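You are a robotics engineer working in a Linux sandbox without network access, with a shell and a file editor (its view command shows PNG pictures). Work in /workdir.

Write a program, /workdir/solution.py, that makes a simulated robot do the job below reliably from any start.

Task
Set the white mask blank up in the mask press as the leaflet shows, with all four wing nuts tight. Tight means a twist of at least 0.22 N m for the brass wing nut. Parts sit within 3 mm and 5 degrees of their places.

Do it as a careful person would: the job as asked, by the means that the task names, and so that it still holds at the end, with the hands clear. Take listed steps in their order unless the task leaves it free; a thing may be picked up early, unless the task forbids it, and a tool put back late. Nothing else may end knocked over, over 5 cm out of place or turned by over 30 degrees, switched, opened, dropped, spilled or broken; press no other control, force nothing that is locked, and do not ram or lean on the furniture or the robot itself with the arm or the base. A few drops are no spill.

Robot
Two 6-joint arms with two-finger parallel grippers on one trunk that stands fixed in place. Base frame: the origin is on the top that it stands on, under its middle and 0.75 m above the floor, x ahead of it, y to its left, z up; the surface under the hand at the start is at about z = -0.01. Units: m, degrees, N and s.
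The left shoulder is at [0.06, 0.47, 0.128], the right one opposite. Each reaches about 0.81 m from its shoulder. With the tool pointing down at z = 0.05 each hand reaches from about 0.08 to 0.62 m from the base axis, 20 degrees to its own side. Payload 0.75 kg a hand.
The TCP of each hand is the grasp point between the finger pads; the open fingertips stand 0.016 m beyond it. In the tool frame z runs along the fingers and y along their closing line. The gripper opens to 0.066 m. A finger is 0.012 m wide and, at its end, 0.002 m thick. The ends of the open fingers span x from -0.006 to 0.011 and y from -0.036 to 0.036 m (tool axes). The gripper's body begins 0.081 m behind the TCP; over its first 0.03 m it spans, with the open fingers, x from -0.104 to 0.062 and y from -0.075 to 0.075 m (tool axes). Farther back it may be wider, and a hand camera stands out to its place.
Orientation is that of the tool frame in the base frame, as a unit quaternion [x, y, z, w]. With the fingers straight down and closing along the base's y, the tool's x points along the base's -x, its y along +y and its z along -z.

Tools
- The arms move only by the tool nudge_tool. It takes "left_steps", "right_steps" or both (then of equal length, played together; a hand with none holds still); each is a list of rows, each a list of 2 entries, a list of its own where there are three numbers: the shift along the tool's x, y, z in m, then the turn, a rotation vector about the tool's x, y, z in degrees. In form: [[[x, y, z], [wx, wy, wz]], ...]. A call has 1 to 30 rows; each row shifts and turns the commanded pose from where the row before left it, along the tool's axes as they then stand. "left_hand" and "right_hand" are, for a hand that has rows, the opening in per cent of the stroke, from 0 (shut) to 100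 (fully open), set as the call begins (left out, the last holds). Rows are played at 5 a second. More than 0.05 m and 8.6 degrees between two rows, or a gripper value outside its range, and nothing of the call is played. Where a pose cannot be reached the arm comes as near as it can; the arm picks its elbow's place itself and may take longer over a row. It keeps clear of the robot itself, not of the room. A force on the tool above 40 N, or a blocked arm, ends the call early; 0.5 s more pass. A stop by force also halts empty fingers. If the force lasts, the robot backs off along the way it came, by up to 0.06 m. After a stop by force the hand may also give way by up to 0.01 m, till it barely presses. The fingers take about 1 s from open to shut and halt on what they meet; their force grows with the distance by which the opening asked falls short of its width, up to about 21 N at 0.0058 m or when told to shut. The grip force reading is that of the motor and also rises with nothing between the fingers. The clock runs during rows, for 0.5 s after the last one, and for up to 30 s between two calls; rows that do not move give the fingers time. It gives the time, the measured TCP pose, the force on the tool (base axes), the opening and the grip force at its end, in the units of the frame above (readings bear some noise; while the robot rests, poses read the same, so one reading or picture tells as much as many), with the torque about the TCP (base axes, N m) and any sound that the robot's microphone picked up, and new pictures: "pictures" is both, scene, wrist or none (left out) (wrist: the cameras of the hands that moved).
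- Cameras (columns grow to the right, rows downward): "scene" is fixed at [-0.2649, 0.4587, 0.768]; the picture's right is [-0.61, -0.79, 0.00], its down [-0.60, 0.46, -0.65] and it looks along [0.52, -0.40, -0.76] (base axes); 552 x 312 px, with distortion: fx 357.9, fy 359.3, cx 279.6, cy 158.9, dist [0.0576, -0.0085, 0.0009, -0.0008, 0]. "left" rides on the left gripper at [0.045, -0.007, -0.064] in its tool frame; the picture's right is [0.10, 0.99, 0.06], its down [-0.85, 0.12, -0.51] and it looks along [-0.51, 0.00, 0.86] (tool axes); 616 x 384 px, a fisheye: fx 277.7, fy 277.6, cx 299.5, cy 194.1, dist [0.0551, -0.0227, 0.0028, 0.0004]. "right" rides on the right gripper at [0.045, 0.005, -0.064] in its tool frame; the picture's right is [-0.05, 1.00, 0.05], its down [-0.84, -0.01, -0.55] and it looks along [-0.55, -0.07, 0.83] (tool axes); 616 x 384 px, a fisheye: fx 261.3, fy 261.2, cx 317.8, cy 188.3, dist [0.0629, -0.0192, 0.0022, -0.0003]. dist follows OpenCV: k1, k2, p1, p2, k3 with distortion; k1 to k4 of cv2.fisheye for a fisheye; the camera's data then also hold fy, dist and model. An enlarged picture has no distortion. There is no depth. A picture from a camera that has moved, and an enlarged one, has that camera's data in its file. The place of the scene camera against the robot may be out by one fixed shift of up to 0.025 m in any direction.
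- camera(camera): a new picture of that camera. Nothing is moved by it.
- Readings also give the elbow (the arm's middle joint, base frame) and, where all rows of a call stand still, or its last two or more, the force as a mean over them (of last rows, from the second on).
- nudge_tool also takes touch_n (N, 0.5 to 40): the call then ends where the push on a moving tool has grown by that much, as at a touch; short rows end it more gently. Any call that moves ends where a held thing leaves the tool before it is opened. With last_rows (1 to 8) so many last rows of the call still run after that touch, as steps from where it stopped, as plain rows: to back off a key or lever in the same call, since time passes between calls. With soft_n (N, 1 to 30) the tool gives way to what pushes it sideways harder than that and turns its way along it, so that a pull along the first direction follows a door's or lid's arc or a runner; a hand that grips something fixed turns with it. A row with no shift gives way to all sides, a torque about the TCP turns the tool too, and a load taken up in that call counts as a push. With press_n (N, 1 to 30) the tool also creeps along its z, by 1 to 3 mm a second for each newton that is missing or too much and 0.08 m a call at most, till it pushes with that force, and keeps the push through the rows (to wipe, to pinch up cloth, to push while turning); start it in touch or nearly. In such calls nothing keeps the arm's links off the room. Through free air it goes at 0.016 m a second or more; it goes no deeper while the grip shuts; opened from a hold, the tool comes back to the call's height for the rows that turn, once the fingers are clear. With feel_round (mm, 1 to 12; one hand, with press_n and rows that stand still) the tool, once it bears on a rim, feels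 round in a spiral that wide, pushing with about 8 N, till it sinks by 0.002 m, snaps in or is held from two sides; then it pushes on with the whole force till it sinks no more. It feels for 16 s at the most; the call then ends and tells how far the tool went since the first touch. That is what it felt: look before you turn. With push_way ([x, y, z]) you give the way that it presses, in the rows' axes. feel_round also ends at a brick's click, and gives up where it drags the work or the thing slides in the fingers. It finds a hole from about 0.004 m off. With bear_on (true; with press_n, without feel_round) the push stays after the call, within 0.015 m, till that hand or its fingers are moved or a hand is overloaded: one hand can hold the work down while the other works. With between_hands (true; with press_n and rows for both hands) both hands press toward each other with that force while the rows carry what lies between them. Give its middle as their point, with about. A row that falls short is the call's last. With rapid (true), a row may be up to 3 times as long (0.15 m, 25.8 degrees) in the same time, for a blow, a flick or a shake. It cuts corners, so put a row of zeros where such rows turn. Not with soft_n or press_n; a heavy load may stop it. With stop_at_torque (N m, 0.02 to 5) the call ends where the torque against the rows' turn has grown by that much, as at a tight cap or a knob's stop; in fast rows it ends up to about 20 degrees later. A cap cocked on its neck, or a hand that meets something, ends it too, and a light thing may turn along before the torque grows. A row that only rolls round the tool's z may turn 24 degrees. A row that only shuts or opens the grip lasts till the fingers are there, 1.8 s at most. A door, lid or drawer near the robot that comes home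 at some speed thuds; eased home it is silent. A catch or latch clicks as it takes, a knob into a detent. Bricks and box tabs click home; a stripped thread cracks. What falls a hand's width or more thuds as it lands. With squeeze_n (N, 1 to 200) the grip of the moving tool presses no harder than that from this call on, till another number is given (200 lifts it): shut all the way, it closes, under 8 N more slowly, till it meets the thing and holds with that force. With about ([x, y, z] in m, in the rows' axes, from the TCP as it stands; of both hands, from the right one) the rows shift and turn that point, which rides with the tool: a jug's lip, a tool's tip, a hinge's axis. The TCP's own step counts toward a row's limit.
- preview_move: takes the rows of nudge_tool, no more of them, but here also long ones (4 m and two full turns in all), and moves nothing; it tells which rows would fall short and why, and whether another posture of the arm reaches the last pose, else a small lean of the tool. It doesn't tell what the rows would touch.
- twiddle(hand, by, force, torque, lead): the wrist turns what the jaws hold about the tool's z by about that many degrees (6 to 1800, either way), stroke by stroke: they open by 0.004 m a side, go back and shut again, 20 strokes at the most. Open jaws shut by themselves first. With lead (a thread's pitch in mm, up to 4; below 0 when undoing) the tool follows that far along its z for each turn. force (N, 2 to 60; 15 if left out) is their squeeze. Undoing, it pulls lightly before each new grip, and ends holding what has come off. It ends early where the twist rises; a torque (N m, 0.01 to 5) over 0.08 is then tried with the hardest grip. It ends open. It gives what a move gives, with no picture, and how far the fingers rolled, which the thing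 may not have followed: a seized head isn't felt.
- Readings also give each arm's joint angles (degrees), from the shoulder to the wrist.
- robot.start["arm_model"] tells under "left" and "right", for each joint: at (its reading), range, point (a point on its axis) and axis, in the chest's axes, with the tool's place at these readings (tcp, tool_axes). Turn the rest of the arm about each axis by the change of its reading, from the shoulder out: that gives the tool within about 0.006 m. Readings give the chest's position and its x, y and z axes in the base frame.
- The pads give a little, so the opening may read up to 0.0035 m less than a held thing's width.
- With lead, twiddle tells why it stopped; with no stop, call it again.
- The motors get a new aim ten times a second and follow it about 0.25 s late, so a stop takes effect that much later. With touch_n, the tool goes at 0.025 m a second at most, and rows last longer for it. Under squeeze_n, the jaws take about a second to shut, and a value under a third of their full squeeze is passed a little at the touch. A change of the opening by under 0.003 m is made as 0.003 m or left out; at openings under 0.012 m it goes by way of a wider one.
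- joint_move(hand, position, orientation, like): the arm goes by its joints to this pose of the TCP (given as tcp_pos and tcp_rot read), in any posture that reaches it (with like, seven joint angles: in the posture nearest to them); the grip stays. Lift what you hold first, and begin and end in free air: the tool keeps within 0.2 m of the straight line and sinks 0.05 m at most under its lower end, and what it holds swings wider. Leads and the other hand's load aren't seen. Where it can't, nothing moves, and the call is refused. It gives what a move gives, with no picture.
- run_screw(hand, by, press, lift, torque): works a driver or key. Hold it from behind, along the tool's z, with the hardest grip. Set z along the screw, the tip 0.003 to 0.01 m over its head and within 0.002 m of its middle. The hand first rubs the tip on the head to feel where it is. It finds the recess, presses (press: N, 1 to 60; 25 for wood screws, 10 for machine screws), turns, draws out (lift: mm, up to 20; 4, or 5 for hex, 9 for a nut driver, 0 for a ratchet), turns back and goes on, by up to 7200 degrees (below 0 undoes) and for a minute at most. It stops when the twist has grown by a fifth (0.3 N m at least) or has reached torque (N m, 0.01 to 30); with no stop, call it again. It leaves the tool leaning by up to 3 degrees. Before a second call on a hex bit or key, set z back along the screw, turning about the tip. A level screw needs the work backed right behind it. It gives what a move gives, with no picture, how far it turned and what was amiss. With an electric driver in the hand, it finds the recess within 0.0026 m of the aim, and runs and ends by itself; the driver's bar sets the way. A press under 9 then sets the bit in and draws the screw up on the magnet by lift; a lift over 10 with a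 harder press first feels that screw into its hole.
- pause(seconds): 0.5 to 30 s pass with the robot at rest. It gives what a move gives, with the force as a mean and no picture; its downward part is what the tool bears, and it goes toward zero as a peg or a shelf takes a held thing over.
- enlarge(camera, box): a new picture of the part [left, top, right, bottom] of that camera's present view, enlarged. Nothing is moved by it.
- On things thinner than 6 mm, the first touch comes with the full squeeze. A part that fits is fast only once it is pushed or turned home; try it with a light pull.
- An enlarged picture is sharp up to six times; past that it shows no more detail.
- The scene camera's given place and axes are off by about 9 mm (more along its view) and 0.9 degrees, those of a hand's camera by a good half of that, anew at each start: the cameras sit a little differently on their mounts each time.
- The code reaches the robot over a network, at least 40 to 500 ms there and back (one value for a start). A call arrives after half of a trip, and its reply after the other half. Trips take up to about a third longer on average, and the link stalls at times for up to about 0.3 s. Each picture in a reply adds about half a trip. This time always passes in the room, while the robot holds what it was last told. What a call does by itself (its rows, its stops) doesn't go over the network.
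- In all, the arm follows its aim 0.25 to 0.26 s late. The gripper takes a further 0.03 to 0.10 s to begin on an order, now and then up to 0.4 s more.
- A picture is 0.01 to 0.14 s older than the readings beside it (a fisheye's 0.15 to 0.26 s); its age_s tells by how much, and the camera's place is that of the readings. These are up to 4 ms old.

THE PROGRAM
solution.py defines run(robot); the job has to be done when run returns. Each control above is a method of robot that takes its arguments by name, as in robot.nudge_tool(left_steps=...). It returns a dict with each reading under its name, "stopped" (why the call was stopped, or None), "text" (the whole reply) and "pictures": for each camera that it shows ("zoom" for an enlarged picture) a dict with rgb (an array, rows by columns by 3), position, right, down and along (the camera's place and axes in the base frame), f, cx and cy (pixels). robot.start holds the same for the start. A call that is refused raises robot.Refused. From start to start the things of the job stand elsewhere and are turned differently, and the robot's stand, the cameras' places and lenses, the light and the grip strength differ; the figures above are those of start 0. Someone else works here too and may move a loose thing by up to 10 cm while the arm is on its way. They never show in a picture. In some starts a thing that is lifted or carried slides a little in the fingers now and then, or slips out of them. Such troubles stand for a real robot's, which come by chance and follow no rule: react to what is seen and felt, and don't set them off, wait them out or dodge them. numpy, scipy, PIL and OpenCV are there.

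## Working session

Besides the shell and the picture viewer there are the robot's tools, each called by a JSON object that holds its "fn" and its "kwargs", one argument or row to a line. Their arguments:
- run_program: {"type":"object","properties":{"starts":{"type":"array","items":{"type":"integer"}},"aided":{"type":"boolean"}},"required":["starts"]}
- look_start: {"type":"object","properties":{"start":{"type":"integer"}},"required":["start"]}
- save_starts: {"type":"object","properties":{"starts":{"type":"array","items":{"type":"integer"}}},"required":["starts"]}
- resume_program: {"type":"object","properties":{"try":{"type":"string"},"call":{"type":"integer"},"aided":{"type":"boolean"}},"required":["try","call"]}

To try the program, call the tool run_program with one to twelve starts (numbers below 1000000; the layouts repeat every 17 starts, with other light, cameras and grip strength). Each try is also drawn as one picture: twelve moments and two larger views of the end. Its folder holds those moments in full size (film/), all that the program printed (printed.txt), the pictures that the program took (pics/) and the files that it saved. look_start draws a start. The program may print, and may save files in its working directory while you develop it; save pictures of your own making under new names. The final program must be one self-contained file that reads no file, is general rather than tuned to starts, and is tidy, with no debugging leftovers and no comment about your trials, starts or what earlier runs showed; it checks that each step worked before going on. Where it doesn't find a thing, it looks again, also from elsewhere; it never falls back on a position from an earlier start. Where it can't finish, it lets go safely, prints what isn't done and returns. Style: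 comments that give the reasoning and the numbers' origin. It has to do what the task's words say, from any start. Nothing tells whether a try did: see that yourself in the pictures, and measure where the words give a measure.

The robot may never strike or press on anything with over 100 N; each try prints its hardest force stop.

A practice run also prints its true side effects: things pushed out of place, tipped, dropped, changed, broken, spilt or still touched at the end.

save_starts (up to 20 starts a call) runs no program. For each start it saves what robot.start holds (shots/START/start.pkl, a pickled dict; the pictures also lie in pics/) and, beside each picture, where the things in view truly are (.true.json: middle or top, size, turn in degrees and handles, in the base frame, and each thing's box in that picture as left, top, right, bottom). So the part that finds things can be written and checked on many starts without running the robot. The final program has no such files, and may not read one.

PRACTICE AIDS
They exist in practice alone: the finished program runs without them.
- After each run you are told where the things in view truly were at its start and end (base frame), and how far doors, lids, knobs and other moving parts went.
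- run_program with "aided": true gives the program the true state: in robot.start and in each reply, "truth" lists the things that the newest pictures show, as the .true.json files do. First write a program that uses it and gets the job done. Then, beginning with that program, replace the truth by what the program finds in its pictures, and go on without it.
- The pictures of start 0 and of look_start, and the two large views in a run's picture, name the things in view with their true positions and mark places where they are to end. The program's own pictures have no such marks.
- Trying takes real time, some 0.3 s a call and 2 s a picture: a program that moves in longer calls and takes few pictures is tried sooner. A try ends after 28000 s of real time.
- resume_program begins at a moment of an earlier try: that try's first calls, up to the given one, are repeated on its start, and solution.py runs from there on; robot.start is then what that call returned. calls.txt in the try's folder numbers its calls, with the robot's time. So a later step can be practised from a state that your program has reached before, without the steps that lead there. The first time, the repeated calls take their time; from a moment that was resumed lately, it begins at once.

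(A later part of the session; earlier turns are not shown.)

```bash
cd /workdir && cat src/g_scene.py
```

```text
# ---------------------------------------------------------------------------
# The scene: what stands where, how to look at it and how to move through it.
# ---------------------------------------------------------------------------

# From 0.32 m above these spots the cameras see all of the table that the arms reach.
SPOTS = [(400, 350), (170, 350), (170, 120), (400, 120), (400, -350), (170, -350), (170, -120), (400, -120)]


def richest_run(values):
    """The first and last index of the stretch with the greatest sum."""
    sums = np.cumsum(values)
    last = np.argmax(sums - np.minimum.accumulate(sums))
    return [np.argmin(sums[:last + 1]), last]


def spun(T, middle, angles):
    """A pose turned about the upright through its middle by each of the angles."""
    return [about(apply(T, middle), (0, 0, angle)) @ T for angle in angles]


def facing(direction):
    """Axes whose z runs along a direction."""
    return rot(swing(UP * np.sign(direction[2]), direction))


class Scene:
    def __init__(self, robot):
        self.arms = [Arm(robot, name) for name in ("left", "right")]
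        self.calibration = Calibration(self.arms)
        self.scale = 1.0
        # Until the press is found, a block as tall as its studs stands in for all that is on the table.
        self.unknown = [Thing(box((90, -520, 0), (700, 520, 125)), np.eye(4))]
        self.leaflet = Thing(loft([upright(np.array([(440, 0), (700, 0), (700, 280), (540, 280)]), y)
                                   for y in (450, -450)], 40), np.eye(4))
        self.fixtures = [Thing(prism(circle(96, 12), -15, 25, 12) + prism(circle(70, 12), 25, 500, 25), np.eye(4))]
        self.fixtures += [Thing(box((-200, -102, -15), (102, 102, 20)) + box((-200, -75, 20), (75, 75, 190)),
                                shifted(*arm.shoulder[:2])) for arm in self.arms]
        self.press = Thing(press_shape(), shifted(270))
        self.board, self.kinds, self.loose, self.fitted = None, [], [], []

    # Moving.

    def obstacles(self, *but):
        things = [self.press, *self.fitted, *self.loose, self.leaflet, *self.fixtures, *self.unknown]
        return [thing for thing in things if thing not in but]

    def room(self, arm, hand, far=25.0):
        """How far the hand, as it is now, and its load would keep from everything."""
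        things = self.obstacles()
        for shape in (finger_shape(round(arm.opening)), arm.palm):
            far = Thing(shape, hand).gap(things, far)
        return Thing(arm.held.shape, hand @ arm.held.pose).gap(things, far) if arm.held else far

    def route(self, arm, goal):
        """The lowest way that draws clear of things as it leaves its ends:
        straight, over the top, or by way of the arm's own side to roll there."""
        ends = arm.hand, goal
        rooms = [self.room(arm, end) for end in ends]
        for detour, height in itertools.product((0, 0.4, 1), (0, 110, 150, 190, 230, 270)):
            up, down = ([arm.joints_for(blend(end, arm.raised(end, height), share)) for share in (0, 0.5, 1)]
                        for end in ends)
            aside = [q + detour * (arm.joints_for(arm.home) - q) * (1, 1, 1, 1, 1, 0) for q in (up[-1], down[-1])]
            corners = up + aside + down[::-1]
            path = [b for a, b in zip(corners, corners[1:]) if abs(b - a).max() > 0.01] or corners[-1:]
            hands = (arm.hand_at(q) for a, b in zip(corners[:1] + path, path)
                     for q in np.linspace(a, b, 2 + int(norm((b - a) / (2.5, 2.5, 3, 7, 7, 15))))[1:])
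            for hand in hands:
                need = min(18, *(room - 3 + 0.15 * apart(hand, end)[0] for room, end in zip(rooms, ends)))
                if self.room(arm, hand, need + 1) < need or arm.slack(hand) < -2.5:
                    break
            else:
                return path
        raise Trouble(f"the {arm.name} arm has no clear way")

    def travel(self, arm, goal):
        """Only one arm works at a time; the other waits at its side of the table."""
        for other in self.arms:
            if other is not arm:
                self.park(other)
        arm.follow(self.route(arm, goal), pace=25 if arm.held else 40)

    def park(self, arm):
        if apart(arm.hand, arm.home)[0] > 40:
            arm.follow(self.route(arm, arm.home), pace=40)

    def visit(self, arm, target, distance, roll=None, lean=0, side=0):
        """Goes where the camera shows the target just over the fingertips; gives whether it could.

        `lean` tips the fingers away from the shoulder, `side` across that, and `roll` is about them."""
        outward = heading(target - arm.shoulder)
        roll = arm.side * arm.joints[5] if roll is None else roll
        spot = arm.mount[:3, 3] + distance * spin(1, -14)[:, 2]
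        changes = itertools.product((0, 10, 20, 30, 45, -10, -20), (0, 45, -45, 90, -90, 135, -135, 180), (0, 30, 60))
        for tip, turn, back in sorted(changes, key=lambda c: abs(c[0]) + abs(c[1]) / 8 + c[2] / 2):
            hand = (pose(target, spin(2, outward) @ spin(1, -lean - tip) @ spin(0, side)) @ DOWN
                    @ turned(z=roll + turn) @ pose(-spot - back * UP))
            if arm.slack(hand) > 6 and self.room(arm, hand) > 20:
                with contextlib.suppress(Trouble):
                    self.travel(arm, hand)
                    return True
                break
        return False

    # Calibrating.

    def find_press(self, view, middle, reach, heights):
        """The best fit of the press, turned any way, within reach of a point."""
        shape = self.press.shape
        poses = [pose((*middle[:2], z), (0, 0, yaw)) for z in heights for yaw in range(0, 180, 4)]
        T = sweep(view, shape, poses, reach, 3.0, self.fitted)[0][1]
        T = sweep(view, shape, spun(T, shape.middle, range(-4, 5)), 10, 1.5, self.fitted)[0][1]
        fits = [Fit([view], shape, T @ twin, 5, (10, 10, 15, 3, 3, 3), self.fitted) for twin in (np.eye(4), HALF_TURN)]
        note('find_press', [f.score for f in fits])  #dev
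        return max(fits, key=lambda fit: fit.score)

    def calibrate(self):
        for arm in self.arms:
            arm.anchor()
            arm.grip(STROKE)
            self.park(arm)
        for y, arm in itertools.product((0, 150, -150), self.arms[::-1]):
            spot = np.array([270.0, y, 30])
            self.visit(arm, spot, 340, 0)
            view = arm.look()
            fit = self.find_press(view, spot, 150, (-25, 0, 25))
            show('first', view, self.press.shape, fit)  #dev
            if fit.score > 0.5:
                break
        else:
            raise Trouble("the press was not found")
        self.press.put(fit.pose)
        self.calibration.first_guess = pose(fit.pose[:3, 3], (0, 0, heading(fit.pose[:3, 0])))
        # Roll, lean, side and distance all vary, so that every joint's offset shows.
        stations = [(0, 5, 0, 330), (-70, 10, -20, 260), (-150, 25, 10, 300), (-30, 40, 0, 230),
                    (70, 15, 22, 290), (150, 0, -10, 240), (40, 0, 0, 190)]
        for arm in self.arms[::-1]:
            whites = []
            for roll, lean, side, distance in stations:
                if not self.visit(arm, self.press.middle, distance, roll, lean, side):
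                    continue
                view, shape = arm.zoom(self.press.corners), self.press.shape
                doubt = 8 if len(whites) < 3 else 2
                T = sweep(view, shape, spun(self.press.pose, shape.middle, range(-doubt, doubt + 1)), 6 * doubt, 2.0)[0][1]
                fit = Fit([view], shape, Fit([view], shape, T, 6, (10, 10, 10, 3, 3, 3)).pose, 2, (10, 10, 10, 3, 3, 3))
                show('calib', view, shape, fit)  #dev
                if fit.score > 0.5:
                    x, y = view.project(apply(fit.pose, (0, 25, DOME_TOP))).clip(3, view.size - 4).astype(int)
                    whites.append(view.image[y - 3:y + 4, x - 3:x + 4].mean((0, 1)))
                    self.calibration.add(view, fit, self.scale)
                    self.scale = self.calibration.scale
                    self.press = Thing(press_shape().moved(np.eye(4), self.scale), self.calibration.press)
            if len(whites) < 4:
                raise Trouble(f"the {arm.name} arm could not be calibrated")
            arm.tint = np.median([white - white[1] for white in whites], 0)
        self.kinds = make_kinds(self.scale)
        report_calibration(self)  #dev

    # Finding things.

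    @property
    def level(self):
        """The height of the board's top."""
        return self.press.pose[2, 3] + PLATE_FOOT

    def hiders(self, *but):
        held = [Thing(arm.held.shape, arm.hand @ arm.held.pose) for arm in self.arms if arm.held]
        return [thing for thing in (self.press, *self.fitted, *self.loose, *held) if thing not in but]

    def missing(self, kind):
        known = [*self.loose, *self.fitted, *(arm.held for arm in self.arms if arm.held)]
        return kind.count - sum(thing.kind is kind for thing in known)

    def landing(self, view, pixel, height):
        """Where a pixel's ray comes within `height` of the table or of what stands on it."""
        eye, ray = view.camera[:3, 3], view.ray(pixel)
        points = np.linspace(eye, eye + ray * (self.level - BOARD / 2 + height - eye[2]) / min(ray[2], -0.2), 200)
        for thing in self.hiders():
            if thing.shape.radius > 70:
                inside = thing.shape.clearance(apply(thing.back, points - height * UP), 1) < 0
                points = points[:inside.argmax() + 1] if inside.any() else points
        return points[-1]

    def blobs(self, view, kind):
        """The places of patches with a kind's colour and about its size, the likeliest first."""
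        known = [thing for thing in self.hiders() if thing.kind is kind]
        mask = view.coloured(kind.colour) & ~view.outline([view.fingers, *known], 2)
        if kind.shape.radius < 16:     # dark lines and the shadows along edges are thinner than a collar
            mask = cv2.morphologyEx(mask, cv2.MORPH_OPEN, cv2.getStructuringElement(cv2.MORPH_ELLIPSE, (6, 6)))
        _, _, stats, centres = cv2.connectedComponentsWithStats(cv2.morphologyEx(mask, cv2.MORPH_CLOSE, np.ones((3, 3))))
        sizes, found = np.sort(np.ptp(kind.shape.corners, axis=0)), []
        for stat, centre in zip(stats[1:], centres[1:]):
            if stat[cv2.CC_STAT_AREA] > 15 and view.covers(centre, 14) and view.ray(centre)[2] < -0.75:
                place = self.landing(view, centre, kind.shape.middle[2] * 0.8)
                area = stat[cv2.CC_STAT_AREA] * (norm(place - view.camera[:3, 3]) / view.focus[0]) ** 2
                oddity = abs(math.log(area / (0.8 * sizes[0] * sizes[2])))
                spot = Thing(kind.shape, shifted(*place - kind.shape.middle))
                if oddity < 1.9 and all(t.shape.clearance(apply(t.back, [place]))[0] > 0 for t in self.fixtures):
                    found.append((oddity + 2 * (spot.gap(self.hiders() + [self.leaflet], 1) < 1), place))
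        return sorted(found, key=lambda item: item[0])

    def recognise(self, view, kind, poses, reach, others, least=0.74):
        """The part's best fit near any of the poses, or None if it is not there."""
        cell = max(kind.cell, reach / 55)
        fits = []
        for _, T in sweep(view, kind.shape, poses, reach, cell):
            if len(fits) < 4 and all(apart(T, fit.pose)[1] > 14 for fit in fits):
                for off in (5 * cell, 2 * kind.cell):
                    fit = Fit([view], kind.shape, T, off, (10, 10, 4, 8, 8, 10), others)
                    T = fit.pose
                fit.score *= self.plausible(view, kind, fit, others)
                fits.append(fit)
        best = max(fits, key=lambda fit: fit.score)
        show('rec_' + kind.name[-3:] + fmt([f.score for f in fits]).replace(' ', '_'), view, kind.shape, best, others)  #dev
        return best if best.score > least else None

    def plausible(self, view, kind, fit, others):
        """From 0 to 1: whether enough of a fitted part is in sight, and in its own colour."""
        in_sight = min(1, 1.8 * fit.count / max(1, len(showing(kind.shape, fit.pose, view.camera[:3, 3]))))
        if kind.colour is None:
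            return in_sight
        inside = view.outline([Thing(kind.shape, fit.pose)], 0) & ~view.outline([view.fingers])
        return in_sight * min(1, 1.5 * (inside & view.coloured(kind.colour)).sum() / max(1, inside.sum()))

    def enlist(self, kind, fit):
        """Notes a part that was found, unless it is known already."""
        if fit:
            thing = Thing(kind.shape, fit.pose, kind)
            if all(norm(thing.middle - other.middle) > 14 for other in self.hiders() if other.kind is kind):
                self.loose.append(thing)
                note('FOUND', kind.name, thing.middle, ps(thing.pose))  #dev

    def scan(self, view, spot, thorough):
        """Looks through a wide picture round a spot for the parts that are missing."""
        for kind in sorted(self.kinds, key=lambda kind: -kind.shape.radius):
            if kind.colour:
                places = [place for oddity, place in self.blobs(view, kind)[:8] if thorough or oddity < 2]
            elif self.missing(kind):
                score, T = sweep(view, kind.shape, kind.resting(spot, self.level - 2), 170, 3.0)[0]
                note('wide', kind.name, score, ps(T))  #dev
                places = [apply(T, kind.shape.middle)] * (score > 0.5)
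            for place in places if self.missing(kind) else []:
                if self.missing(kind):
                    close = view.arm.zoom(place + box((-1, -1, 0), (1, 1, 0.1)).corners * (kind.shape.radius + 8))
                    poses = kind.resting(place, place[2] - kind.shape.middle[2] * 0.8)
                    self.enlist(kind, self.recognise(close, kind, poses, 8 + 0.35 * kind.shape.radius, self.hiders()))

    def search(self, kinds, near=None):
        """Goes over the table till all parts of these kinds are found; the second time from another side."""
        spots = SPOTS if near is None else sorted(SPOTS + [near[:2]], key=lambda spot: norm(spot - near[:2]))
        for (roll, lean), spot in itertools.product(((60, 0), (-60, -15), (150, 20)), spots):
            if any(map(self.missing, kinds)):
                self.look_over(spot, roll, lean, thorough=True)

    def look_over(self, spot, roll=0, lean=0, thorough=False):
        spot = np.append(spot, self.level)
        arm = self.nearest(spot)
        self.visit(arm, spot, 320, roll + heading(spot - arm.shoulder), lean)
        view = arm.look()
        self.scan(view, spot, thorough)
        return view

    def survey(self):
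        self.calibrate()
        self.find_leaflet()
        self.find_board([self.look_over(spot) for spot in SPOTS])
        self.search(self.kinds)
        self.unknown = []

    def find_board(self, views, cell=3.0):
        """The board's edge is a step that fingers and parts must keep off. It is
        the rectangle that best parts the bluish floor from the wooden one."""
        xs, ys = np.arange(-220, 220, cell), np.arange(-520, 520, cell)
        grid = at_height(np.dstack(np.meshgrid(xs + 300, ys)).reshape(-1, 2), self.level)
        warmth, nearest = np.zeros(len(grid)), np.full(len(grid), 450.0)
        for view in views:
            pixels, distance = view.project(grid), norm(grid - view.camera[:3, 3], axis=1)
            x, y = pixels.clip(0, view.size - 1).round().astype(int).T
            taken = view.outline([view.fingers, *self.hiders()])
            better = view.covers(pixels) & (taken[y, x] == 0) & (distance < nearest)
            warmth[better] = ((view.image[y, x] - view.arm.tint) @ (1, 0, -1))[better]
            nearest[better] = distance[better]
        seen = nearest < 450
        votes = (seen * np.sign(np.percentile(warmth[seen], (15, 85)).mean() - warmth)).reshape(len(ys), -1)
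        best = -np.inf
        for yaw in np.arange(-20, 20, 0.5):
            level = cv2.warpAffine(votes, cv2.getRotationMatrix2D((220 / cell, 520 / cell), yaw, 1), votes.shape[::-1])
            columns = richest_run(level[abs(ys) < 300].sum(0))
            rows = richest_run(level[:, slice(*columns)].sum(1))
            if (total := level[slice(*rows), slice(*columns)].sum()) > best:
                best = total
                self.board = Thing(box(*zip(xs[columns], ys[rows], (-BOARD, 0))), pose((300, 0, self.level), (0, 0, yaw)))
        note('board', self.board.middle, np.ptp(self.board.shape.corners, axis=0), ps(self.board.pose))  #dev

    def off_board(self, point):
        """How far a point is outside the board's outline; below 0 inside it."""
        corners = self.board.shape.corners[:, :2]
        local = apply(self.board.back, point)[:2]
        return np.maximum(corners.min(0) - local, local - corners.max(0)).max()

    def nearest(self, point):
        return min(self.arms, key=lambda arm: norm(point - arm.shoulder))

    def find_leaflet(self):
        """Parts may lie close in front of it. If it is not found, the wall that stands in for it stays."""
        shape = leaflet_shape()
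        for arm, y in zip(self.arms * 2, (120, -60, 280, -200)):
            if self.visit(arm, np.array([540.0, y, 110]), 380, 0, 25, -20 * arm.side):
                view = arm.look()
                poses = [pose((570, y, self.level - BOARD), (0, 0, yaw)) for yaw in range(-30, 31, 2)]
                fit = Fit([view], shape, sweep(view, shape, poses, 200, 4.0)[0][1], 10, (20, 20, 3, 1, 3, 5))
                show('leaflet', view, shape, fit)  #dev
                if fit.score > 0.6 and fit.count > 60:
                    self.leaflet = Thing(shape, fit.pose)
                    return

    # Keeping track.

    def track_press(self, view):
        """Brings the press's pose up to date from a view; gives whether it was near where expected."""
        shape, others = self.press.shape, self.hiders(self.press)
        fit = Fit([view], shape, self.press.pose, 2.5, (3, 3, 0.5, 0.2, 0.2, 1.5), others)
        if fit.score < 0.7:
            T = sweep(view, shape, spun(self.press.pose, shape.middle, range(-6, 7)), 20, 1.2, others)[0][1]
            fit = max(fit, Fit([view], shape, T, 2.5, (3, 3, 0.5, 0.2, 0.2, 1.5), others), key=lambda fit: fit.score)
        show('press', view, shape, fit, others)  #dev
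        if fit.score < 0.6 or fit.count < 30:
            return False
        self.calibration.add(view, fit, self.scale)
        note('  press moved', step_of(self.press.back @ self.calibration.press), self.calibration.strain)  #dev
        self.move_press(self.calibration.press)
        return True

    def move_press(self, T):
        change = T @ self.press.back
        for thing in (self.press, *self.fitted):
            thing.put(change @ thing.pose)

    def track_held(self, view):
        """Measures where a part sits in the fingers, as it may have slid or swung; gives whether it could."""
        held, hand = view.arm.held, view.hand

        def fitted(T):
            return Fit([view], held.shape, T, 2, (2, 0.5, 2, 2, 8, 4), axes=hand[:3, :3])

        fit = fitted(hand @ held.pose)
        if fit.score < 0.8:
            sight = unit(apply(hand, held.middle) - view.camera[:3, 3])
            poses = [pose(depth * sight) @ hand @ about((4, 0, 13), (0, angle, 0)) @ held.pose
                     for depth in (0, -4, 4, 8) for angle in range(-32, 33, 4)]
            found = sweep(view, held.shape, poses, 10, min(held.kind.cell, 1), plane=facing(sight))
            fit = max(fit, *(fitted(T) for _, T in found[:3]), key=lambda fit: fit.score)
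        show('held', view, held.shape, fit)  #dev
        if fit.score < 0.55 or fit.count < 20:
            return False
        note('  held moved', apply(inv(hand) @ fit.pose, held.shape.middle) - held.middle, rotvec(inv(hand) @ fit.pose @ held.back))  #dev
        held.put(inv(hand) @ fit.pose)
        return True
```

```bash
cd /workdir && cat src/h_plan.py src/i_job.py; cat dev.py build.py off.py exp/x3.py tmp/t.py
```

```text
# ---------------------------------------------------------------------------
# Planning: which arm takes which part, how, and where to. A part that lies
# wrongly or on the wrong side is first set down upright on a free spot.
# ---------------------------------------------------------------------------

Hold = namedtuple("Hold", "cost twin opening")
Move = namedtuple("Move", "cost arm grip source take target leave")


class Site:
    """A pose where a part is taken or let go, which the hand reaches from `rise` mm straight above."""

    def __init__(self, scene, kind, T, rise=40.0, thing=None, seat=None):
        self.scene, self.kind, self.pose, self.rise, self.thing, self.seat = scene, kind, T, rise, thing, seat
        self.holds = {}
        part = Thing(kind.shape, T)
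        self.floor = scene.level if seat else part.low[2]
        self.obstacles = scene.obstacles(thing)
        if scene.off_board(part.middle) > 0 and self.floor < scene.level:
            self.obstacles.append(Thing(scene.board.shape, shifted(z=self.floor + BOARD - scene.level) @ scene.board.pose))

    def hold(self, arm, grip):
        """The best way for an arm to have the part here in a grip, or None."""
        if (arm, grip) not in self.holds:
            best = None
            efforts = [(self.effort(arm, self.pose @ twin @ grip.pose), twin) for twin in self.kind.twins]
            for effort, twin in sorted(efforts, key=lambda item: item[0]):
                for narrowing in (1, 2):
                    if effort + 3 * (narrowing - 1) < (best.cost if best else np.inf):
                        opening = min(STROKE, grip.width + self.kind.spare / narrowing)
                        cost = effort + 3 * (narrowing - 1) + self.crowding(arm, self.pose @ twin @ grip.pose, opening)
                        best = Hold(cost, twin, opening) if cost < (best.cost if best else np.inf) else best
            self.holds[arm, grip] = best
        return self.holds[arm, grip]

    def effort(self, arm, hand):
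        """A cost for leaning and for joints near their ends."""
        lean = angle_between(hand[:3, 2], -UP)
        if lean > 65 or (slack := arm.slack(hand)) < 2 or arm.slack(shifted(z=self.rise) @ hand) < 0:
            return np.inf
        return (lean / 40) ** 2 + (hand[2, 1] / 0.15) ** 2 + 25 / (slack + 3)

    def crowding(self, arm, hand, opening):
        """A cost for coming near other things on the way down."""
        cost = 0
        for height in np.linspace(0, self.rise, 3):
            fingers, palm = (Thing(shape, shifted(z=height) @ hand) for shape in (finger_shape(round(opening)), arm.palm))
            if fingers.low[2] < self.floor + 1 or palm.low[2] < self.scene.level + 3:
                return np.inf
            room = min(fingers.gap(self.obstacles, 7) - 1, palm.gap(self.obstacles, 19) / 2 - 3.5)
            if room < 0:
                return np.inf
            cost = max(cost, (6 - room) ** 2 / 6)
        return cost


def best_move(arms, sources, targets, bound=np.inf):
    best = None
    for grip, arm, target in itertools.product(sources[0].kind.grips, arms, targets):
        if grip.cost < bound and (grip.fits or not target.seat):
            for source in sources:
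                take = source.hold(arm, grip)
                leave = take and grip.cost + take.cost < bound and target.hold(arm, grip)
                if leave and (cost := grip.cost + take.cost + leave.cost) < bound:
                    best, bound = Move(cost, arm, grip, source, take, target, leave), cost
    return best


def free_poses(scene, thing, wish):
    """Upright poses for a part on level, free floor, sorted by a cost of their place."""
    kind, others = thing.kind, scene.obstacles(thing)
    places = [np.array([x, y, 0.0]) for x in range(110, 460, 25) for y in range(-375, 376, 25)]
    for place in sorted(places, key=wish):
        outside = scene.off_board(place) > 0
        for yaw in (0, 60, 120) if len(kind.twins) < 10 else (0,):
            T = pose(place + UP * (scene.level - BOARD * outside), (0, 0, yaw))
            part = Thing(kind.shape, T)
            foot = part.corners[part.corners[:, 2] < T[2, 3] + 4]
            level = all((scene.off_board(corner) > 12) if outside else (scene.off_board(corner) < -8) for corner in foot[::1 + len(foot) // 12])
            if level and part.gap(others, 20) >= 20:
                yield T


def relay(scene, source, targets):
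    """The best move to a free spot from which the part can go on to the press."""
    kind, thing = source.kind, source.thing
    takers = [arm for arm in scene.arms if any(t.hold(arm, g) for t in targets for g in kind.grips[:8] if g.fits)]
    givers = [arm for arm in scene.arms if any(source.hold(arm, grip) for grip in kind.grips)]
    if not givers or not takers:
        return None

    def wish(place):                   # an arm works best some 0.38 m from its shoulder
        return norm(place - thing.middle) / 400 + sum(
            min((norm((place - arm.shoulder)[:2]) - 380) ** 2 for arm in arms) / 100 ** 2 for arms in (givers, takers))

    best, bound = None, np.inf
    for count, T in enumerate(free_poses(scene, thing, wish)):
        if count >= (12 if best else 90):
            break
        onward = best_move(takers, [Site(scene, kind, T, thing=thing)], targets, bound)
        if onward:
            # A nut or collar that is let go leaning by this much still falls upright.
            leans = (0, 18, -18, 28, -28) if kind.shape.radius < 25 and tilt(thing.pose) > 60 else (0,)
            poses = [T @ turned(x=lean) for lean in leans]
            poses = [shifted(z=T[2, 3] - Thing(kind.shape, P).low[2]) @ P for P in poses]
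            move = best_move(givers, [source], [Site(scene, kind, P, thing=thing) for P in poses], bound - onward.cost)
            if move:
                bound = move.cost + onward.cost
                best = move._replace(cost=bound)
    return best


def plan(scene, kind, seats):
    """The next move toward filling one of the seats."""
    sources = [Site(scene, kind, thing.pose, thing=thing) for thing in scene.loose if thing.kind is kind]
    targets = [Site(scene, kind, seat.at(seat.release), seat.clear - seat.release, seat=seat) for seat in seats]
    if not sources:
        raise Trouble(f"no {kind.name} was found")
    move = best_move(scene.arms, sources, targets)
    if not move or move.cost > 11:     # awkward enough for a second move to pay
        moves = [move and move._replace(cost=move.cost - 5), *(relay(scene, source, targets) for source in sources)]
        move = min(filter(None, moves), key=lambda move: move.cost, default=None)
    if not move:
        raise Trouble(f"no {kind.name} can be reached")
    note('PLAN', kind.name, move.arm.name, move.cost, 'from', move.source.thing.middle.round(), 'to', ps(move.target.pose), 'seat' if move.target.seat else 'RELAY', 'w', move.grip.width, 'lean', angle_between(move.grip.pose[:3, 2], -UP), move.take.cost, move.leave.cost)  #dev
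    return move
# ---------------------------------------------------------------------------
# The job.
# ---------------------------------------------------------------------------

class Seat:
    """A part's place on the press. Heights are over that place: at `entry` the
    part first meets what guides it, at `release` the fingers let go, and from
    `clear` up it may move sideways."""

    def __init__(self, scene, kind, T, entry, release, clear):
        self.scene, self.kind, self.local = scene, kind, pose(T[:3, 3] * scene.scale, T[:3, :3])
        self.entry, self.release, self.clear = np.multiply((entry, release, clear), scene.scale)

    def at(self, height=0.0):
        return self.scene.press.pose @ shifted(z=height) @ self.local


def make_seats(scene):
    """The leaflet's steps, each a list of seats."""
    block, mask, mould, bar, collar, nut = scene.kinds
    mask_z, mould_z = 23.0, 21.7
    bar_z = mould_z + MOULD_TOP
    collar_z = bar_z + BAR_HEIGHT
    nut_z = collar_z + COLLAR_HEIGHT

    def on_studs(kind, places, z, release):
        return [Seat(scene, kind, shifted(*place, z), STUD_TOP - z, release, STUD_TOP - z + 14) for place in places]

    return [[Seat(scene, block, shifted(z=PLATE_TOP) @ eye, 37, 4, 60) for eye in EYES],
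            [Seat(scene, mask, shifted(z=mask_z), 24.6, 20, 60)],
            [Seat(scene, mould, shifted(z=mould_z), 23, 0, 100)],
            on_studs(bar, STUDS[:2] * (1, 0), bar_z, 2),
            on_studs(collar, STUDS, collar_z, 3),
            on_studs(nut, STUDS, nut_z, STUD_TOP - nut_z)]


class Job:
    def __init__(self, robot):
        self.scene = Scene(robot)

    def examine(self, arm, thing, earlier=()):
        """Measures a loose part from where the hand is; someone may have moved it."""
        scene, kind = self.scene, thing.kind
        view, others = arm.zoom(thing.corners, 30), scene.hiders(thing)
        if earlier:
            fit = Fit([view], kind.shape, thing.pose, 2, (3, 3, 3, 3, 3, 5), others)
            show('near', view, kind.shape, fit, others)  #dev
            fit = fit.score > 0.55 and Fit([*earlier, view], kind.shape, fit.pose, 1, (3, 3, 3, 3, 3, 5), others)
        else:
            poses = [shifted(z=z) @ T for z in (0, -4, 4) for T in spun(thing.pose, kind.shape.middle, (0, -2, 2))]
            fit = scene.recognise(view, kind, poses, 12, others, least=0.62)
        if not fit:
            scene.loose.remove(thing)
            self.lost_at = thing.middle
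            raise Trouble(f"the {kind.name} is no longer where it was")
        note('  examine', apply(fit.pose, kind.shape.middle) - thing.middle, fit.score, ps(fit.pose))  #dev
        thing.put(fit.pose)
        return view

    def pick(self, move):
        scene, arm, thing = self.scene, move.arm, move.source.thing
        kind = thing.kind

        def hand(height=0.0):
            return shifted(z=height) @ thing.pose @ move.take.twin @ move.grip.pose

        over = thing.high[2] - Thing(finger_shape(round(move.take.opening)), hand()).low[2] + 6
        arm.grip(move.take.opening)
        scene.travel(arm, arm.raised(hand(), hand()[2, 3] + over + 25 + 0.9 * kind.shape.radius))
        view = self.examine(arm, thing)
        arm.settle(hand(over), 1.5)
        self.examine(arm, thing, [view])
        arm.slide(hand(2), 8)
        arm.settle(hand(), 0.9, 5)
        if apart(arm.hand, hand())[0] > 3.5:
            raise Trouble(f"the fingers did not get round the {kind.name}")
        arm.grip(0, kind.squeeze)
        note('gripped', arm.opening, move.grip.width, float(arm.reading('gripper_force')))  #dev
        scene.loose.remove(thing)
        self.lost_at = thing.middle
        # The jaws centre the part between them; along them it stays where it was seen.
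        seen, planned = inv(arm.hand) @ thing.pose @ move.take.twin, inv(move.grip.pose)
        arm.held = Thing(kind.shape, shifted(y=(apply(planned, kind.shape.middle) - apply(seen, kind.shape.middle))[1]) @ seen, kind)
        arm.slide(hand(move.source.rise), 8)
        if abs(arm.opening + 1.5 - move.grip.width) > 6 or not scene.track_held(self.glance(arm)):
            raise Trouble(f"the {kind.name} is not held properly")

    def glance(self, arm):
        """A picture of the fingers' load and all round it."""
        return arm.zoom([arm.hand[:3, 3]], 200)

    def holding(self, move, T):
        """The hand pose that brings the held part to pose T, as it sits in the fingers now."""
        held = move.arm.held
        hand = T @ move.leave.twin @ held.back
        if len(held.kind.twins) > 10:  # a round part may be turned any way
            planned = T @ move.leave.twin @ move.grip.pose
            hand = about(T[:3, 3], UP * (heading(planned[:3, 1]) - heading(hand[:3, 1]))) @ hand
        return hand

    def let_go(self, move, rise):
        arm = move.arm
        thing = Thing(arm.held.shape, arm.hand @ arm.held.pose, arm.held.kind)
        arm.grip(move.leave.opening)
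        arm.held, self.lost_at = None, thing.middle
        arm.slide(arm.raised(arm.hand, arm.hand[2, 3] + rise), 8)
        return thing

    def set_down(self, move):
        scene, arm, T = self.scene, move.arm, move.target.pose
        scene.travel(arm, self.holding(move, shifted(z=30) @ T))
        arm.settle(self.holding(move, shifted(z=6) @ T), 2)
        arm.slide(self.holding(move, shifted(z=-1.5) @ T), 3, free=False)
        thing = self.let_go(move, 75)
        kind = thing.kind
        view = arm.zoom(thing.corners, 50)
        scene.enlist(kind, scene.recognise(view, kind, kind.resting(thing.middle, thing.low[2]), 20, scene.hiders()))

    def bring(self, move):
        """Carries the part to just over its seat, looking at both twice on the way down."""
        scene, arm, seat = self.scene, move.arm, move.target.seat
        scene.travel(arm, self.holding(move, seat.at(seat.clear)))
        scene.calibration.loosen()
        for height, within in ((6, 1.5), (2.5, 0.6)):
            view = self.glance(arm)
            scene.track_press(view)
            if not scene.track_held(view):
                raise Trouble(f"the {seat.kind.name} has slipped")
            arm.settle(self.holding(move, seat.at(seat.entry + height)), within)

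    def height(self, move):
        """How far the held part is over its seat."""
        return (inv(move.target.seat.at()) @ move.arm.hand @ move.arm.held.pose @ inv(move.leave.twin))[2, 3]

    def lower(self, move, end):
        """Lowers the part in short steps. The soft arm presses with only a few
        newtons where it catches, and small sidesteps then find the way in."""
        arm, seat = move.arm, move.target.seat
        sidesteps = [(0, 0), (0, 0), *circle(1.6, 4), *circle(3.4, 6)]
        caught, reached = 0, self.height(move)
        while reached > end + 1.2:
            if caught >= len(sidesteps):
                return False
            aim = max(reached - (4 if reached > seat.entry - 5 else 9), end - (caught > 0))
            arm.slide(self.holding(move, shifted(*sidesteps[caught]) @ seat.at(aim)), 3, free=False)
            note('  lower', aim, (inv(seat.at()) @ arm.hand @ arm.held.pose @ inv(move.leave.twin))[:3, 3], arm.reading('wrist_force'))  #dev
            caught = 0 if self.height(move) < reached - 1 else caught + 1
            reached = min(reached, self.height(move))
        return True

    def insert(self, move):
        scene, arm, seat = self.scene, move.arm, move.target.seat
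        for _ in range(3):
            self.bring(move)
            if self.lower(move, seat.release):
                break
            arm.slide(self.holding(move, seat.at(seat.clear)), 5)
        else:
            raise Trouble(f"the {seat.kind.name} does not go in")
        thing = self.let_go(move, 70)
        thing.put(seat.at())
        scene.fitted.append(thing)
        scene.visit(arm, thing.middle, 130 + seat.kind.shape.radius)
        view = arm.zoom([thing.middle], 200)
        scene.calibration.loosen()
        scene.track_press(view)
        others = scene.hiders(thing)
        fit = Fit([view], thing.shape, thing.pose, 3, (3, 3, 5, 3, 3, 3), others)
        show('seated', view, thing.shape, fit, others)  #dev
        note('SEATED', seat.kind.name, step_of(inv(seat.at()) @ fit.pose))  #dev
# ---- development aids (never in the final file) ----
import pickle, time, os, traceback
np.set_printoptions(precision=2, suppress=True, linewidth=220)
STOPS = []; NV = [0]; T0 = time.time(); LOG = [None]; TRUTH = {}; SAVE = [True]; CALLS = [0]
def fmt(a):
    if isinstance(a, float): return f'{a:.2f}'
    if isinstance(a, (list, tuple)): return '[' + ' '.join(fmt(x) for x in a) + ']'
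    return str(a)
def note(*a):
    line = f'{time.time()-T0:4.0f}s c{CALLS[0]} ' + ' '.join(fmt(x) for x in a)
    if not SAVE[0]: return print(line) if SAVE[0] is not None else None
    if LOG[0] is None: LOG[0] = open('log.txt', 'w', buffering=1)
    LOG[0].write(line + '\n')
def ps(T): return f'{T[:3,3].round(1)} yaw {heading(T[:3,0]):.1f} tilt {tilt(T):.1f}'
def overlay(view, shape, T, others=(), im=None, col=(0, 255, 0)):
    im = view.rgb[:, :, ::-1].copy() if im is None else im
    f = view.fingers
    E = showing(shape, T, view.camera[:3, 3], list(others) + ([] if f.shape is shape else [f]))
    for p in view.project(apply(T, E[:, 0])).clip(-999, 1999): cv2.circle(im, tuple(int(x * 16) for x in p), 14, col, -1, cv2.LINE_AA, 4)
    return im
def show(tag, view, shape, fit, others=()):
    note(f'v{view.n} {tag} {view.arm.name[0]} score {fit.score:.2f} n {fit.count}', ps(fit.pose))
    if SAVE[0]: cv2.imwrite(f'o{view.n:03d}_{tag}.jpg', overlay(view, shape, fit.pose, others))
_vinit = View.__init__
def vinit(self, arm, picture):
    _vinit(self, arm, picture); self.n = NV[0]; NV[0] += 1
    if SAVE[0]:
        d = {k: v for k, v in picture.items() if k != 'rgb'}
        d['jpg'] = cv2.imencode('.jpg', picture['rgb'][:, :, ::-1], [cv2.IMWRITE_JPEG_QUALITY, 97, cv2.IMWRITE_JPEG_SAMPLING_FACTOR, cv2.IMWRITE_JPEG_SAMPLING_FACTOR_444])[1]
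        pickle.dump((d, arm.name, {k: v for k, v in arm.reply.items() if k != 'pictures'}, arm.offsets, arm.stand, arm.mount), open(f'v{self.n:03d}.pkl', 'wb'))
View.__init__ = vinit
def report_calibration(scene):
    c = scene.calibration
    for a, x in zip(scene.arms, c.state[:36].reshape(2, 3, 6)): note('CAL', a.name, *x)
    note('CAL scale', f'{c.scale:.4f}', ps(c.press), 'strain', c.strain.round(1))
    if SAVE[0]: pickle.dump((c.state, c.first_guess, c.information, [(s[0].name, *s[1:]) for s in c.sightings]), open('cal.pkl', 'wb'))
class Spy:
    def __init__(s, robot):
        s._r = robot; s.start = robot.start; s.Refused = robot.Refused
        st = dict(robot.start); st['pictures'] = {k: v for k, v in st['pictures'].items() if k != 'scene'}
        pickle.dump(st, open('start.pkl', 'wb'))
    def __getattr__(s, name):
        def call(**k):
            r = getattr(s._r, name)(**k); CALLS[0] += 1
            for t in r.get('truth') or []: TRUTH[t['name'], tuple(t['centre'])] = t
            if 'sound' in r['text'].lower() or 'heard' in r['text'].lower(): note('SOUND', [l for l in r['text'].split('\n') if 'sound' in l.lower() or 'heard' in l.lower()])
            return r
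        return call
def devrun(fn):
    def run(robot):
        try: fn(Spy(robot))
        except Exception: note(traceback.format_exc()); print(traceback.format_exc()[-900:])
        pickle.dump(STOPS, open('stops.pkl', 'wb')); note('END cpu', time.process_time())
    return run
if 'run' in globals(): run = devrun(run)
def compare(scene):
    """found things against the practice truth"""
    names = {'eye block': 'block', 'mask': 'mask blank', 'top mould': 'mould', 'clamp bar': 'bar', 'collar': 'collar', 'wing nut': 'nut'}
    for t in scene.loose:
        c = [x for x in TRUTH.values() if names[t.kind.name] in x['name']]
        if c:
            x = min(c, key=lambda x: norm(np.array(x['centre']) * 1e3 - t.middle))
            note('CMP', t.kind.name, (t.middle - np.array(x['centre']) * 1e3).round(), 'yaw', round(heading(t.pose[:3, 0]) - x['yaw']), 'tilt', round(tilt(t.pose)), x['tilt'])
def checkpoint(job):
    """all that is needed to go on from this call with resume_program"""
    s = job.scene; c = s.calibration; K = lambda t: t and (s.kinds.index(t.kind), t.pose)
    d = dict(arms=[dict(given_mount=a.given_mount, command=a.command, trim=a.trim, tint=a.tint) for a in s.arms], held=[K(a.held) for a in s.arms],
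             cal={k: v for k, v in vars(c).items() if k not in ('arms', 'sightings')}, sightings=[(x[0].name, *x[1:]) for x in c.sightings], scale=s.scale, press=s.press.pose,
             leaflet=(s.leaflet.shape.edges, s.leaflet.shape.solids, s.leaflet.pose), board=(s.board.shape.edges, s.board.shape.solids, s.board.pose),
             loose=[K(t) for t in s.loose], fitted=[K(t) for t in s.fitted], start=pickle.load(open('start.pkl', 'rb')), calls=CALLS[0])
    pickle.dump(d, open(f'cp{CALLS[0]}.pkl', 'wb')); note('CHECKPOINT', CALLS[0])
def restore(robot, path):
    d = pickle.load(open(path, 'rb')); now = robot.start; robot.start = d['start']; job = Job(robot); s = job.scene; c = s.calibration; CALLS[0] = d['calls']
    if SAVE[0]: pickle.dump(d['start'], open('start.pkl', 'wb'))
    s.scale = d['scale']; s.kinds = make_kinds(s.scale); K = lambda x: x and Thing(s.kinds[x[0]].shape, x[1], s.kinds[x[0]])
    for a, x, h in zip(s.arms, d['arms'], d['held']): vars(a).update(x); a.held = K(h)
    vars(c).update(d['cal']); c.sightings = [(s.arms[x[0] == 'right'], *x[1:]) for x in d['sightings']]; c.use(c.state)
    s.press = Thing(press_shape().moved(np.eye(4), s.scale), d['press']); s.unknown = []
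    s.leaflet, s.board = (Thing(Shape([d[k][0]], d[k][1]), d[k][2]) for k in ('leaflet', 'board'))
    s.loose, s.fitted = [K(x) for x in d['loose']], [K(x) for x in d['fitted']]
    if SAVE[0]:
        r = robot.pause(seconds=0.5)
        for a in s.arms: a.reply = r
    return job
"""build.py [final] [extra files]: joins src/*.py into solution.py"""
import sys,glob,re
final='final' in sys.argv
text='\n\n'.join(open(f).read() for f in sorted(glob.glob('/workdir/src/*.py')))
if final: text=''.join(l for l in text.splitlines(True) if not l.rstrip().endswith('#dev'))
else: text+='\n\n'+'\n\n'.join(open(f).read() for f in ['/workdir/dev.py']+[a for a in sys.argv[1:] if a.endswith('.py')])
compile(text,'solution.py','exec')
open('/workdir/solution.py','w').write(text)
if not final: open('/workdir/sol.py','w').write(text)
print(len(text.splitlines()),'lines')
"""offline helpers"""
from sol import *
import sol,glob,json,sys
from mont import mont
SAVE[0]=False
class Fake:
    Refused=RuntimeError
    def __init__(s,d): s.start=pickle.load(open(d+'/start.pkl','rb'))
def rundir(k):
    g=sorted(glob.glob(f'/workdir/runs/{k}'));return g[-1]
def scene(d):
    s=Scene(Fake(d));s.d=d
    if os.path.exists(d+'/cal.pkl'):
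        st,fg,_,_=pickle.load(open(d+'/cal.pkl','rb'));c=s.calibration;c.first_guess=fg;c.use(st);s.scale=c.scale
        s.press=Thing(press_shape().moved(np.eye(4),s.scale),c.press)
    return s
def view(s,n,cal=True):
    d,name,reply,o,f,m=pickle.load(open(f'{s.d}/v{n:03d}.pkl','rb'));a=s.arms[name=='right'];a.reply=reply
    if cal: a.offsets,a.stand,a.mount=o,f,m
    d['rgb']=cv2.imdecode(d['jpg'],1)[:,:,::-1].copy();v=View(a,d);v.n=n;v.truth=reply.get('truth');return v
def x3(robot):
    j = Job(robot); s = j.scene; s.survey(); compare(s)
    for seats in make_seats(s)[:5]:
        while seats:
            m = plan(s, seats[0].kind, seats); j.pick(m)
            if m.target.seat: j.insert(m); seats.remove(m.target.seat)
            else: j.set_down(m)
            checkpoint(j)
run = devrun(x3)
from off import *
d=rundir('013_start6');s=scene(d);s.kinds=make_kinds(s.scale);s.unknown=[]
for l in open(d+'/log.txt'):
    if 'leaflet l' in l: s.leaflet=Thing(leaflet_shape(),pose((575.7,-75.7,-2),(0,0,-3)))
vs=[v for v in (view(s,n) for n in range(18,51)) if v.lens is not None]
T={}
for v in vs:
    for t in v.truth: T[t['name'],tuple(t['centre'])]=t
for t in T.values():
    for k,n in zip(s.kinds,('block','blank','mould','bar','collar','nut')):
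        if n in t['name']:
            R=turned(z=t['yaw'])@turned(x=t['tilt']);s.loose.append(Thing(k.shape,shifted(*np.array(t['centre'])*1e3)@R@shifted(*-k.shape.middle),k))
    if 'board' in t['name']: print(t)
s.find_board(vs)
for seats in make_seats(s):
    while seats:
        m=plan(s,seats[0].kind,seats);t=m.source.thing
        if m.target.seat: s.loose.remove(t);t.put(m.target.seat.at());s.fitted.append(t);seats.remove(m.target.seat)
        else: t.put(pose((*m.target.pose[:2,3],m.target.floor),(0,0,heading(m.target.pose[:3,0]))))
```

```bash
cd /workdir && ls runs shots shots/6 shots/6/pics && cat shots/6/pics/*scene.true.json | head -c 1500; ls runs/013_start6 | head -100 | tr '\n' ' '; cat mont.py
```

```text
runs:
002_start5
003_start5
004_start5
006_start9
007_start10
008_start5
008_start9
009_start6
010_start0
010_start6
011_start0
011_start6
012_start3
012_start6
013_start2
013_start6

shots:
0
1
10
1000
11
12
13
14
15
16
17
2
23
3
4
40
5
5003
6
7
8
9

shots/6:
pics
start.pkl

shots/6/pics:
000_left.json
000_left.png
000_left.true.json
000_right.json
000_right.png
000_right.true.json
000_scene.json
000_scene.png
000_scene.true.json
{"time_s": 0.0, "things": [{"name": "mask press", "centre": [0.292, -0.064, 0.066], "size": [0.234, 0.182, 0.115], "yaw": -93.0, "tilt": 0, "foot_top_z": [0.008, 0.123], "box": [253, 135, 350, 213]}, {"name": "red eye block", "centre": [0.237, 0.118, 0.035], "size": [0.041, 0.019, 0.054], "yaw": 135.0, "tilt": 0, "foot_top_z": [0.008, 0.062], "box": [244, 131, 259, 147]}, {"name": "red eye block", "centre": [0.134, -0.039, 0.009], "size": [0.041, 0.019, 0.054], "yaw": -103.0, "tilt": 90, "foot_top_z": [0.0, 0.018], "box": [236, 183, 258, 198]}, {"name": "white mask blank", "centre": [0.354, 0.194, 0.031], "size": [0.188, 0.093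, 0.046], "yaw": 88.0, "tilt": 0, "foot_top_z": [0.008, 0.054], "box": [247, 103, 289, 140]}, {"name": "wooden top mould", "centre": [0.366, -0.307, 0.045], "size": [0.204, 0.107, 0.073], "yaw": 99.0, "tilt": 0, "foot_top_z": [0.008, 0.081], "box": [338, 174, 433, 261]}, {"name": "blue clamp bar", "centre": [0.256, -0.349, 0.014], "size": [0.02, 0.171, 0.012], "yaw": -178.0, "tilt": 0, "foot_top_z": [0.008, 0.02], "box": [338, 227, 388, 286]}, {"name": "blue clamp bar", "centre": [0.212, -0.336, 0.014], "size": [0.02, 0.171, 0.012], "yaw": -178.0, "tilt": 0, "foot_top_z": [0.008, 0.02], "box": [337, 250, 368, 291]}, {"name": "black collar", "centre": [0.17, -0.154, 0.009], "size": [0.019, 0.019, 0.01], "yaw": 75.0, "tilt": 41, "foot_top_z": [-0.003, 0.021], "box": [276, 208, 284, 216]}, {"name": "black collar", "centre": [0.154, 0.318, 0.005], "size": [0cal.pkl calls.txt film film.png log.txt o002_first.jpg o003_calib.jpg o004_calib.jpg o005_calib.jpg o006_calib.jpg o007_calib.jpg o008_calib.jpg o009_calib.jpg o010_calib.jpg o011_calib.jpg o012_calib.jpg o013_calib.jpg o014_calib.jpg o015_calib.jpg o016_calib.jpg o017_leaflet.jpg o019_rec_uld[0.93_0.70_0.34_0.29].jpg o020_rec_nut[0.87_0.56_0.63_0.52].jpg o021_rec_lar[0.66_0.69_0.67_0.45].jpg o022_rec_lar[0.02_0.46_0.40_0.30].jpg o023_rec_lar[0.45_0.51_0.42_0.43].jpg o024_rec_lar[0.01_0.11_0.26_0.17].jpg o026_rec_bar[0.98_0.98_0.15_0.36].jpg o027_rec_bar[0.05_0.22_0.31_0.25].jpg o028_rec_ock[0.87_0.87_0.57_0.52].jpg o029_rec_ock[0.96_0.27_0.26_0.36].jpg o030_rec_nut[0.90_0.49_0.41_0.28].jpg o031_rec_nut[0.88_0.62_0.66_0.56].jpg o032_rec_lar[0.09_0.09_0.10_0.11].jpg o034_rec_ask[0.26_0.35_0.25_0.33].jpg o035_rec_bar[0.98_0.98_0.23_0.17].jpg o037_rec_lar[0.00_0.00_0.00_0.00].jpg o039_rec_ask[0.92_0.36_0.31_0.32].jpg o040_rec_nut[0.85_0.54_0.57_0.40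].jpg o041_rec_lar[0.00_0.00_0.00_0.00].jpg o042_rec_lar[0.00_0.00_0.00_0.00].jpg o043_rec_lar[0.00_0.18_0.24_0.13].jpg o044_rec_lar[0.09_0.24_0.25_0.26].jpg o045_rec_lar[0.00_0.00_0.00_0.00].jpg o047_rec_lar[0.00_0.00_0.00_0.00].jpg o048_rec_lar[0.97_0.65_0.64_0.65].jpg o049_rec_lar[0.94_0.64_0.69_0.67].jpg o050_rec_lar[0.92_0.92_0.59_0.59].jpg pics printed.txt solution.py start.pkl stops.pkl v000.pkl v001.pkl v002.pkl v003.pkl v004.pkl v005.pkl v006.pkl v007.pkl v008.pkl v009.pkl v010.pkl v011.pkl v012.pkl v013.pkl v014.pkl v015.pkl v016.pkl v017.pkl v018.pkl v019.pkl v020.pkl v021.pkl v022.pkl v023.pkl v024.pkl v025.pkl v026.pkl v027.pkl v028.pkl v029.pkl v030.pkl v031.pkl v032.pkl v033.pkl v034.pkl v035.pkl v036.pkl v037.pkl v038.pkl v039.pkl v040.pkl v041.pkl v042.pkl v043.pkl v044.pkl v045.pkl v046.pkl import sys,cv2,numpy as np
def mont(files,cols,out,scale=1):
    ims=[cv2.imread(f) if isinstance(f,str) else f for f in files]
    ims=[cv2.resize(i,None,fx=scale,fy=scale,interpolation=cv2.INTER_CUBIC if scale>1 else cv2.INTER_AREA) for i in ims]
    h=max(i.shape[0] for i in ims);w=max(i.shape[1] for i in ims)
    rows=(len(ims)+cols-1)//cols
    M=np.zeros((rows*h,cols*w,3),np.uint8)
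    for k,i in enumerate(ims):
        M[k//cols*h:k//cols*h+i.shape[0],k%cols*w:k%cols*w+i.shape[1]]=i
    cv2.imwrite(out,M)
if __name__=='__main__':
    mont(sys.argv[4:],int(sys.argv[2]),sys.argv[1],float(sys.argv[3]))
```

View /workdir/start0/pics/000_scene.png

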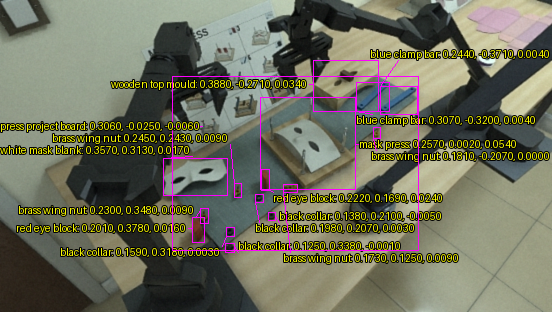

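```bash
cd /workdir && python3 build.py exp/x3.py
```

```text
1722 lines
```

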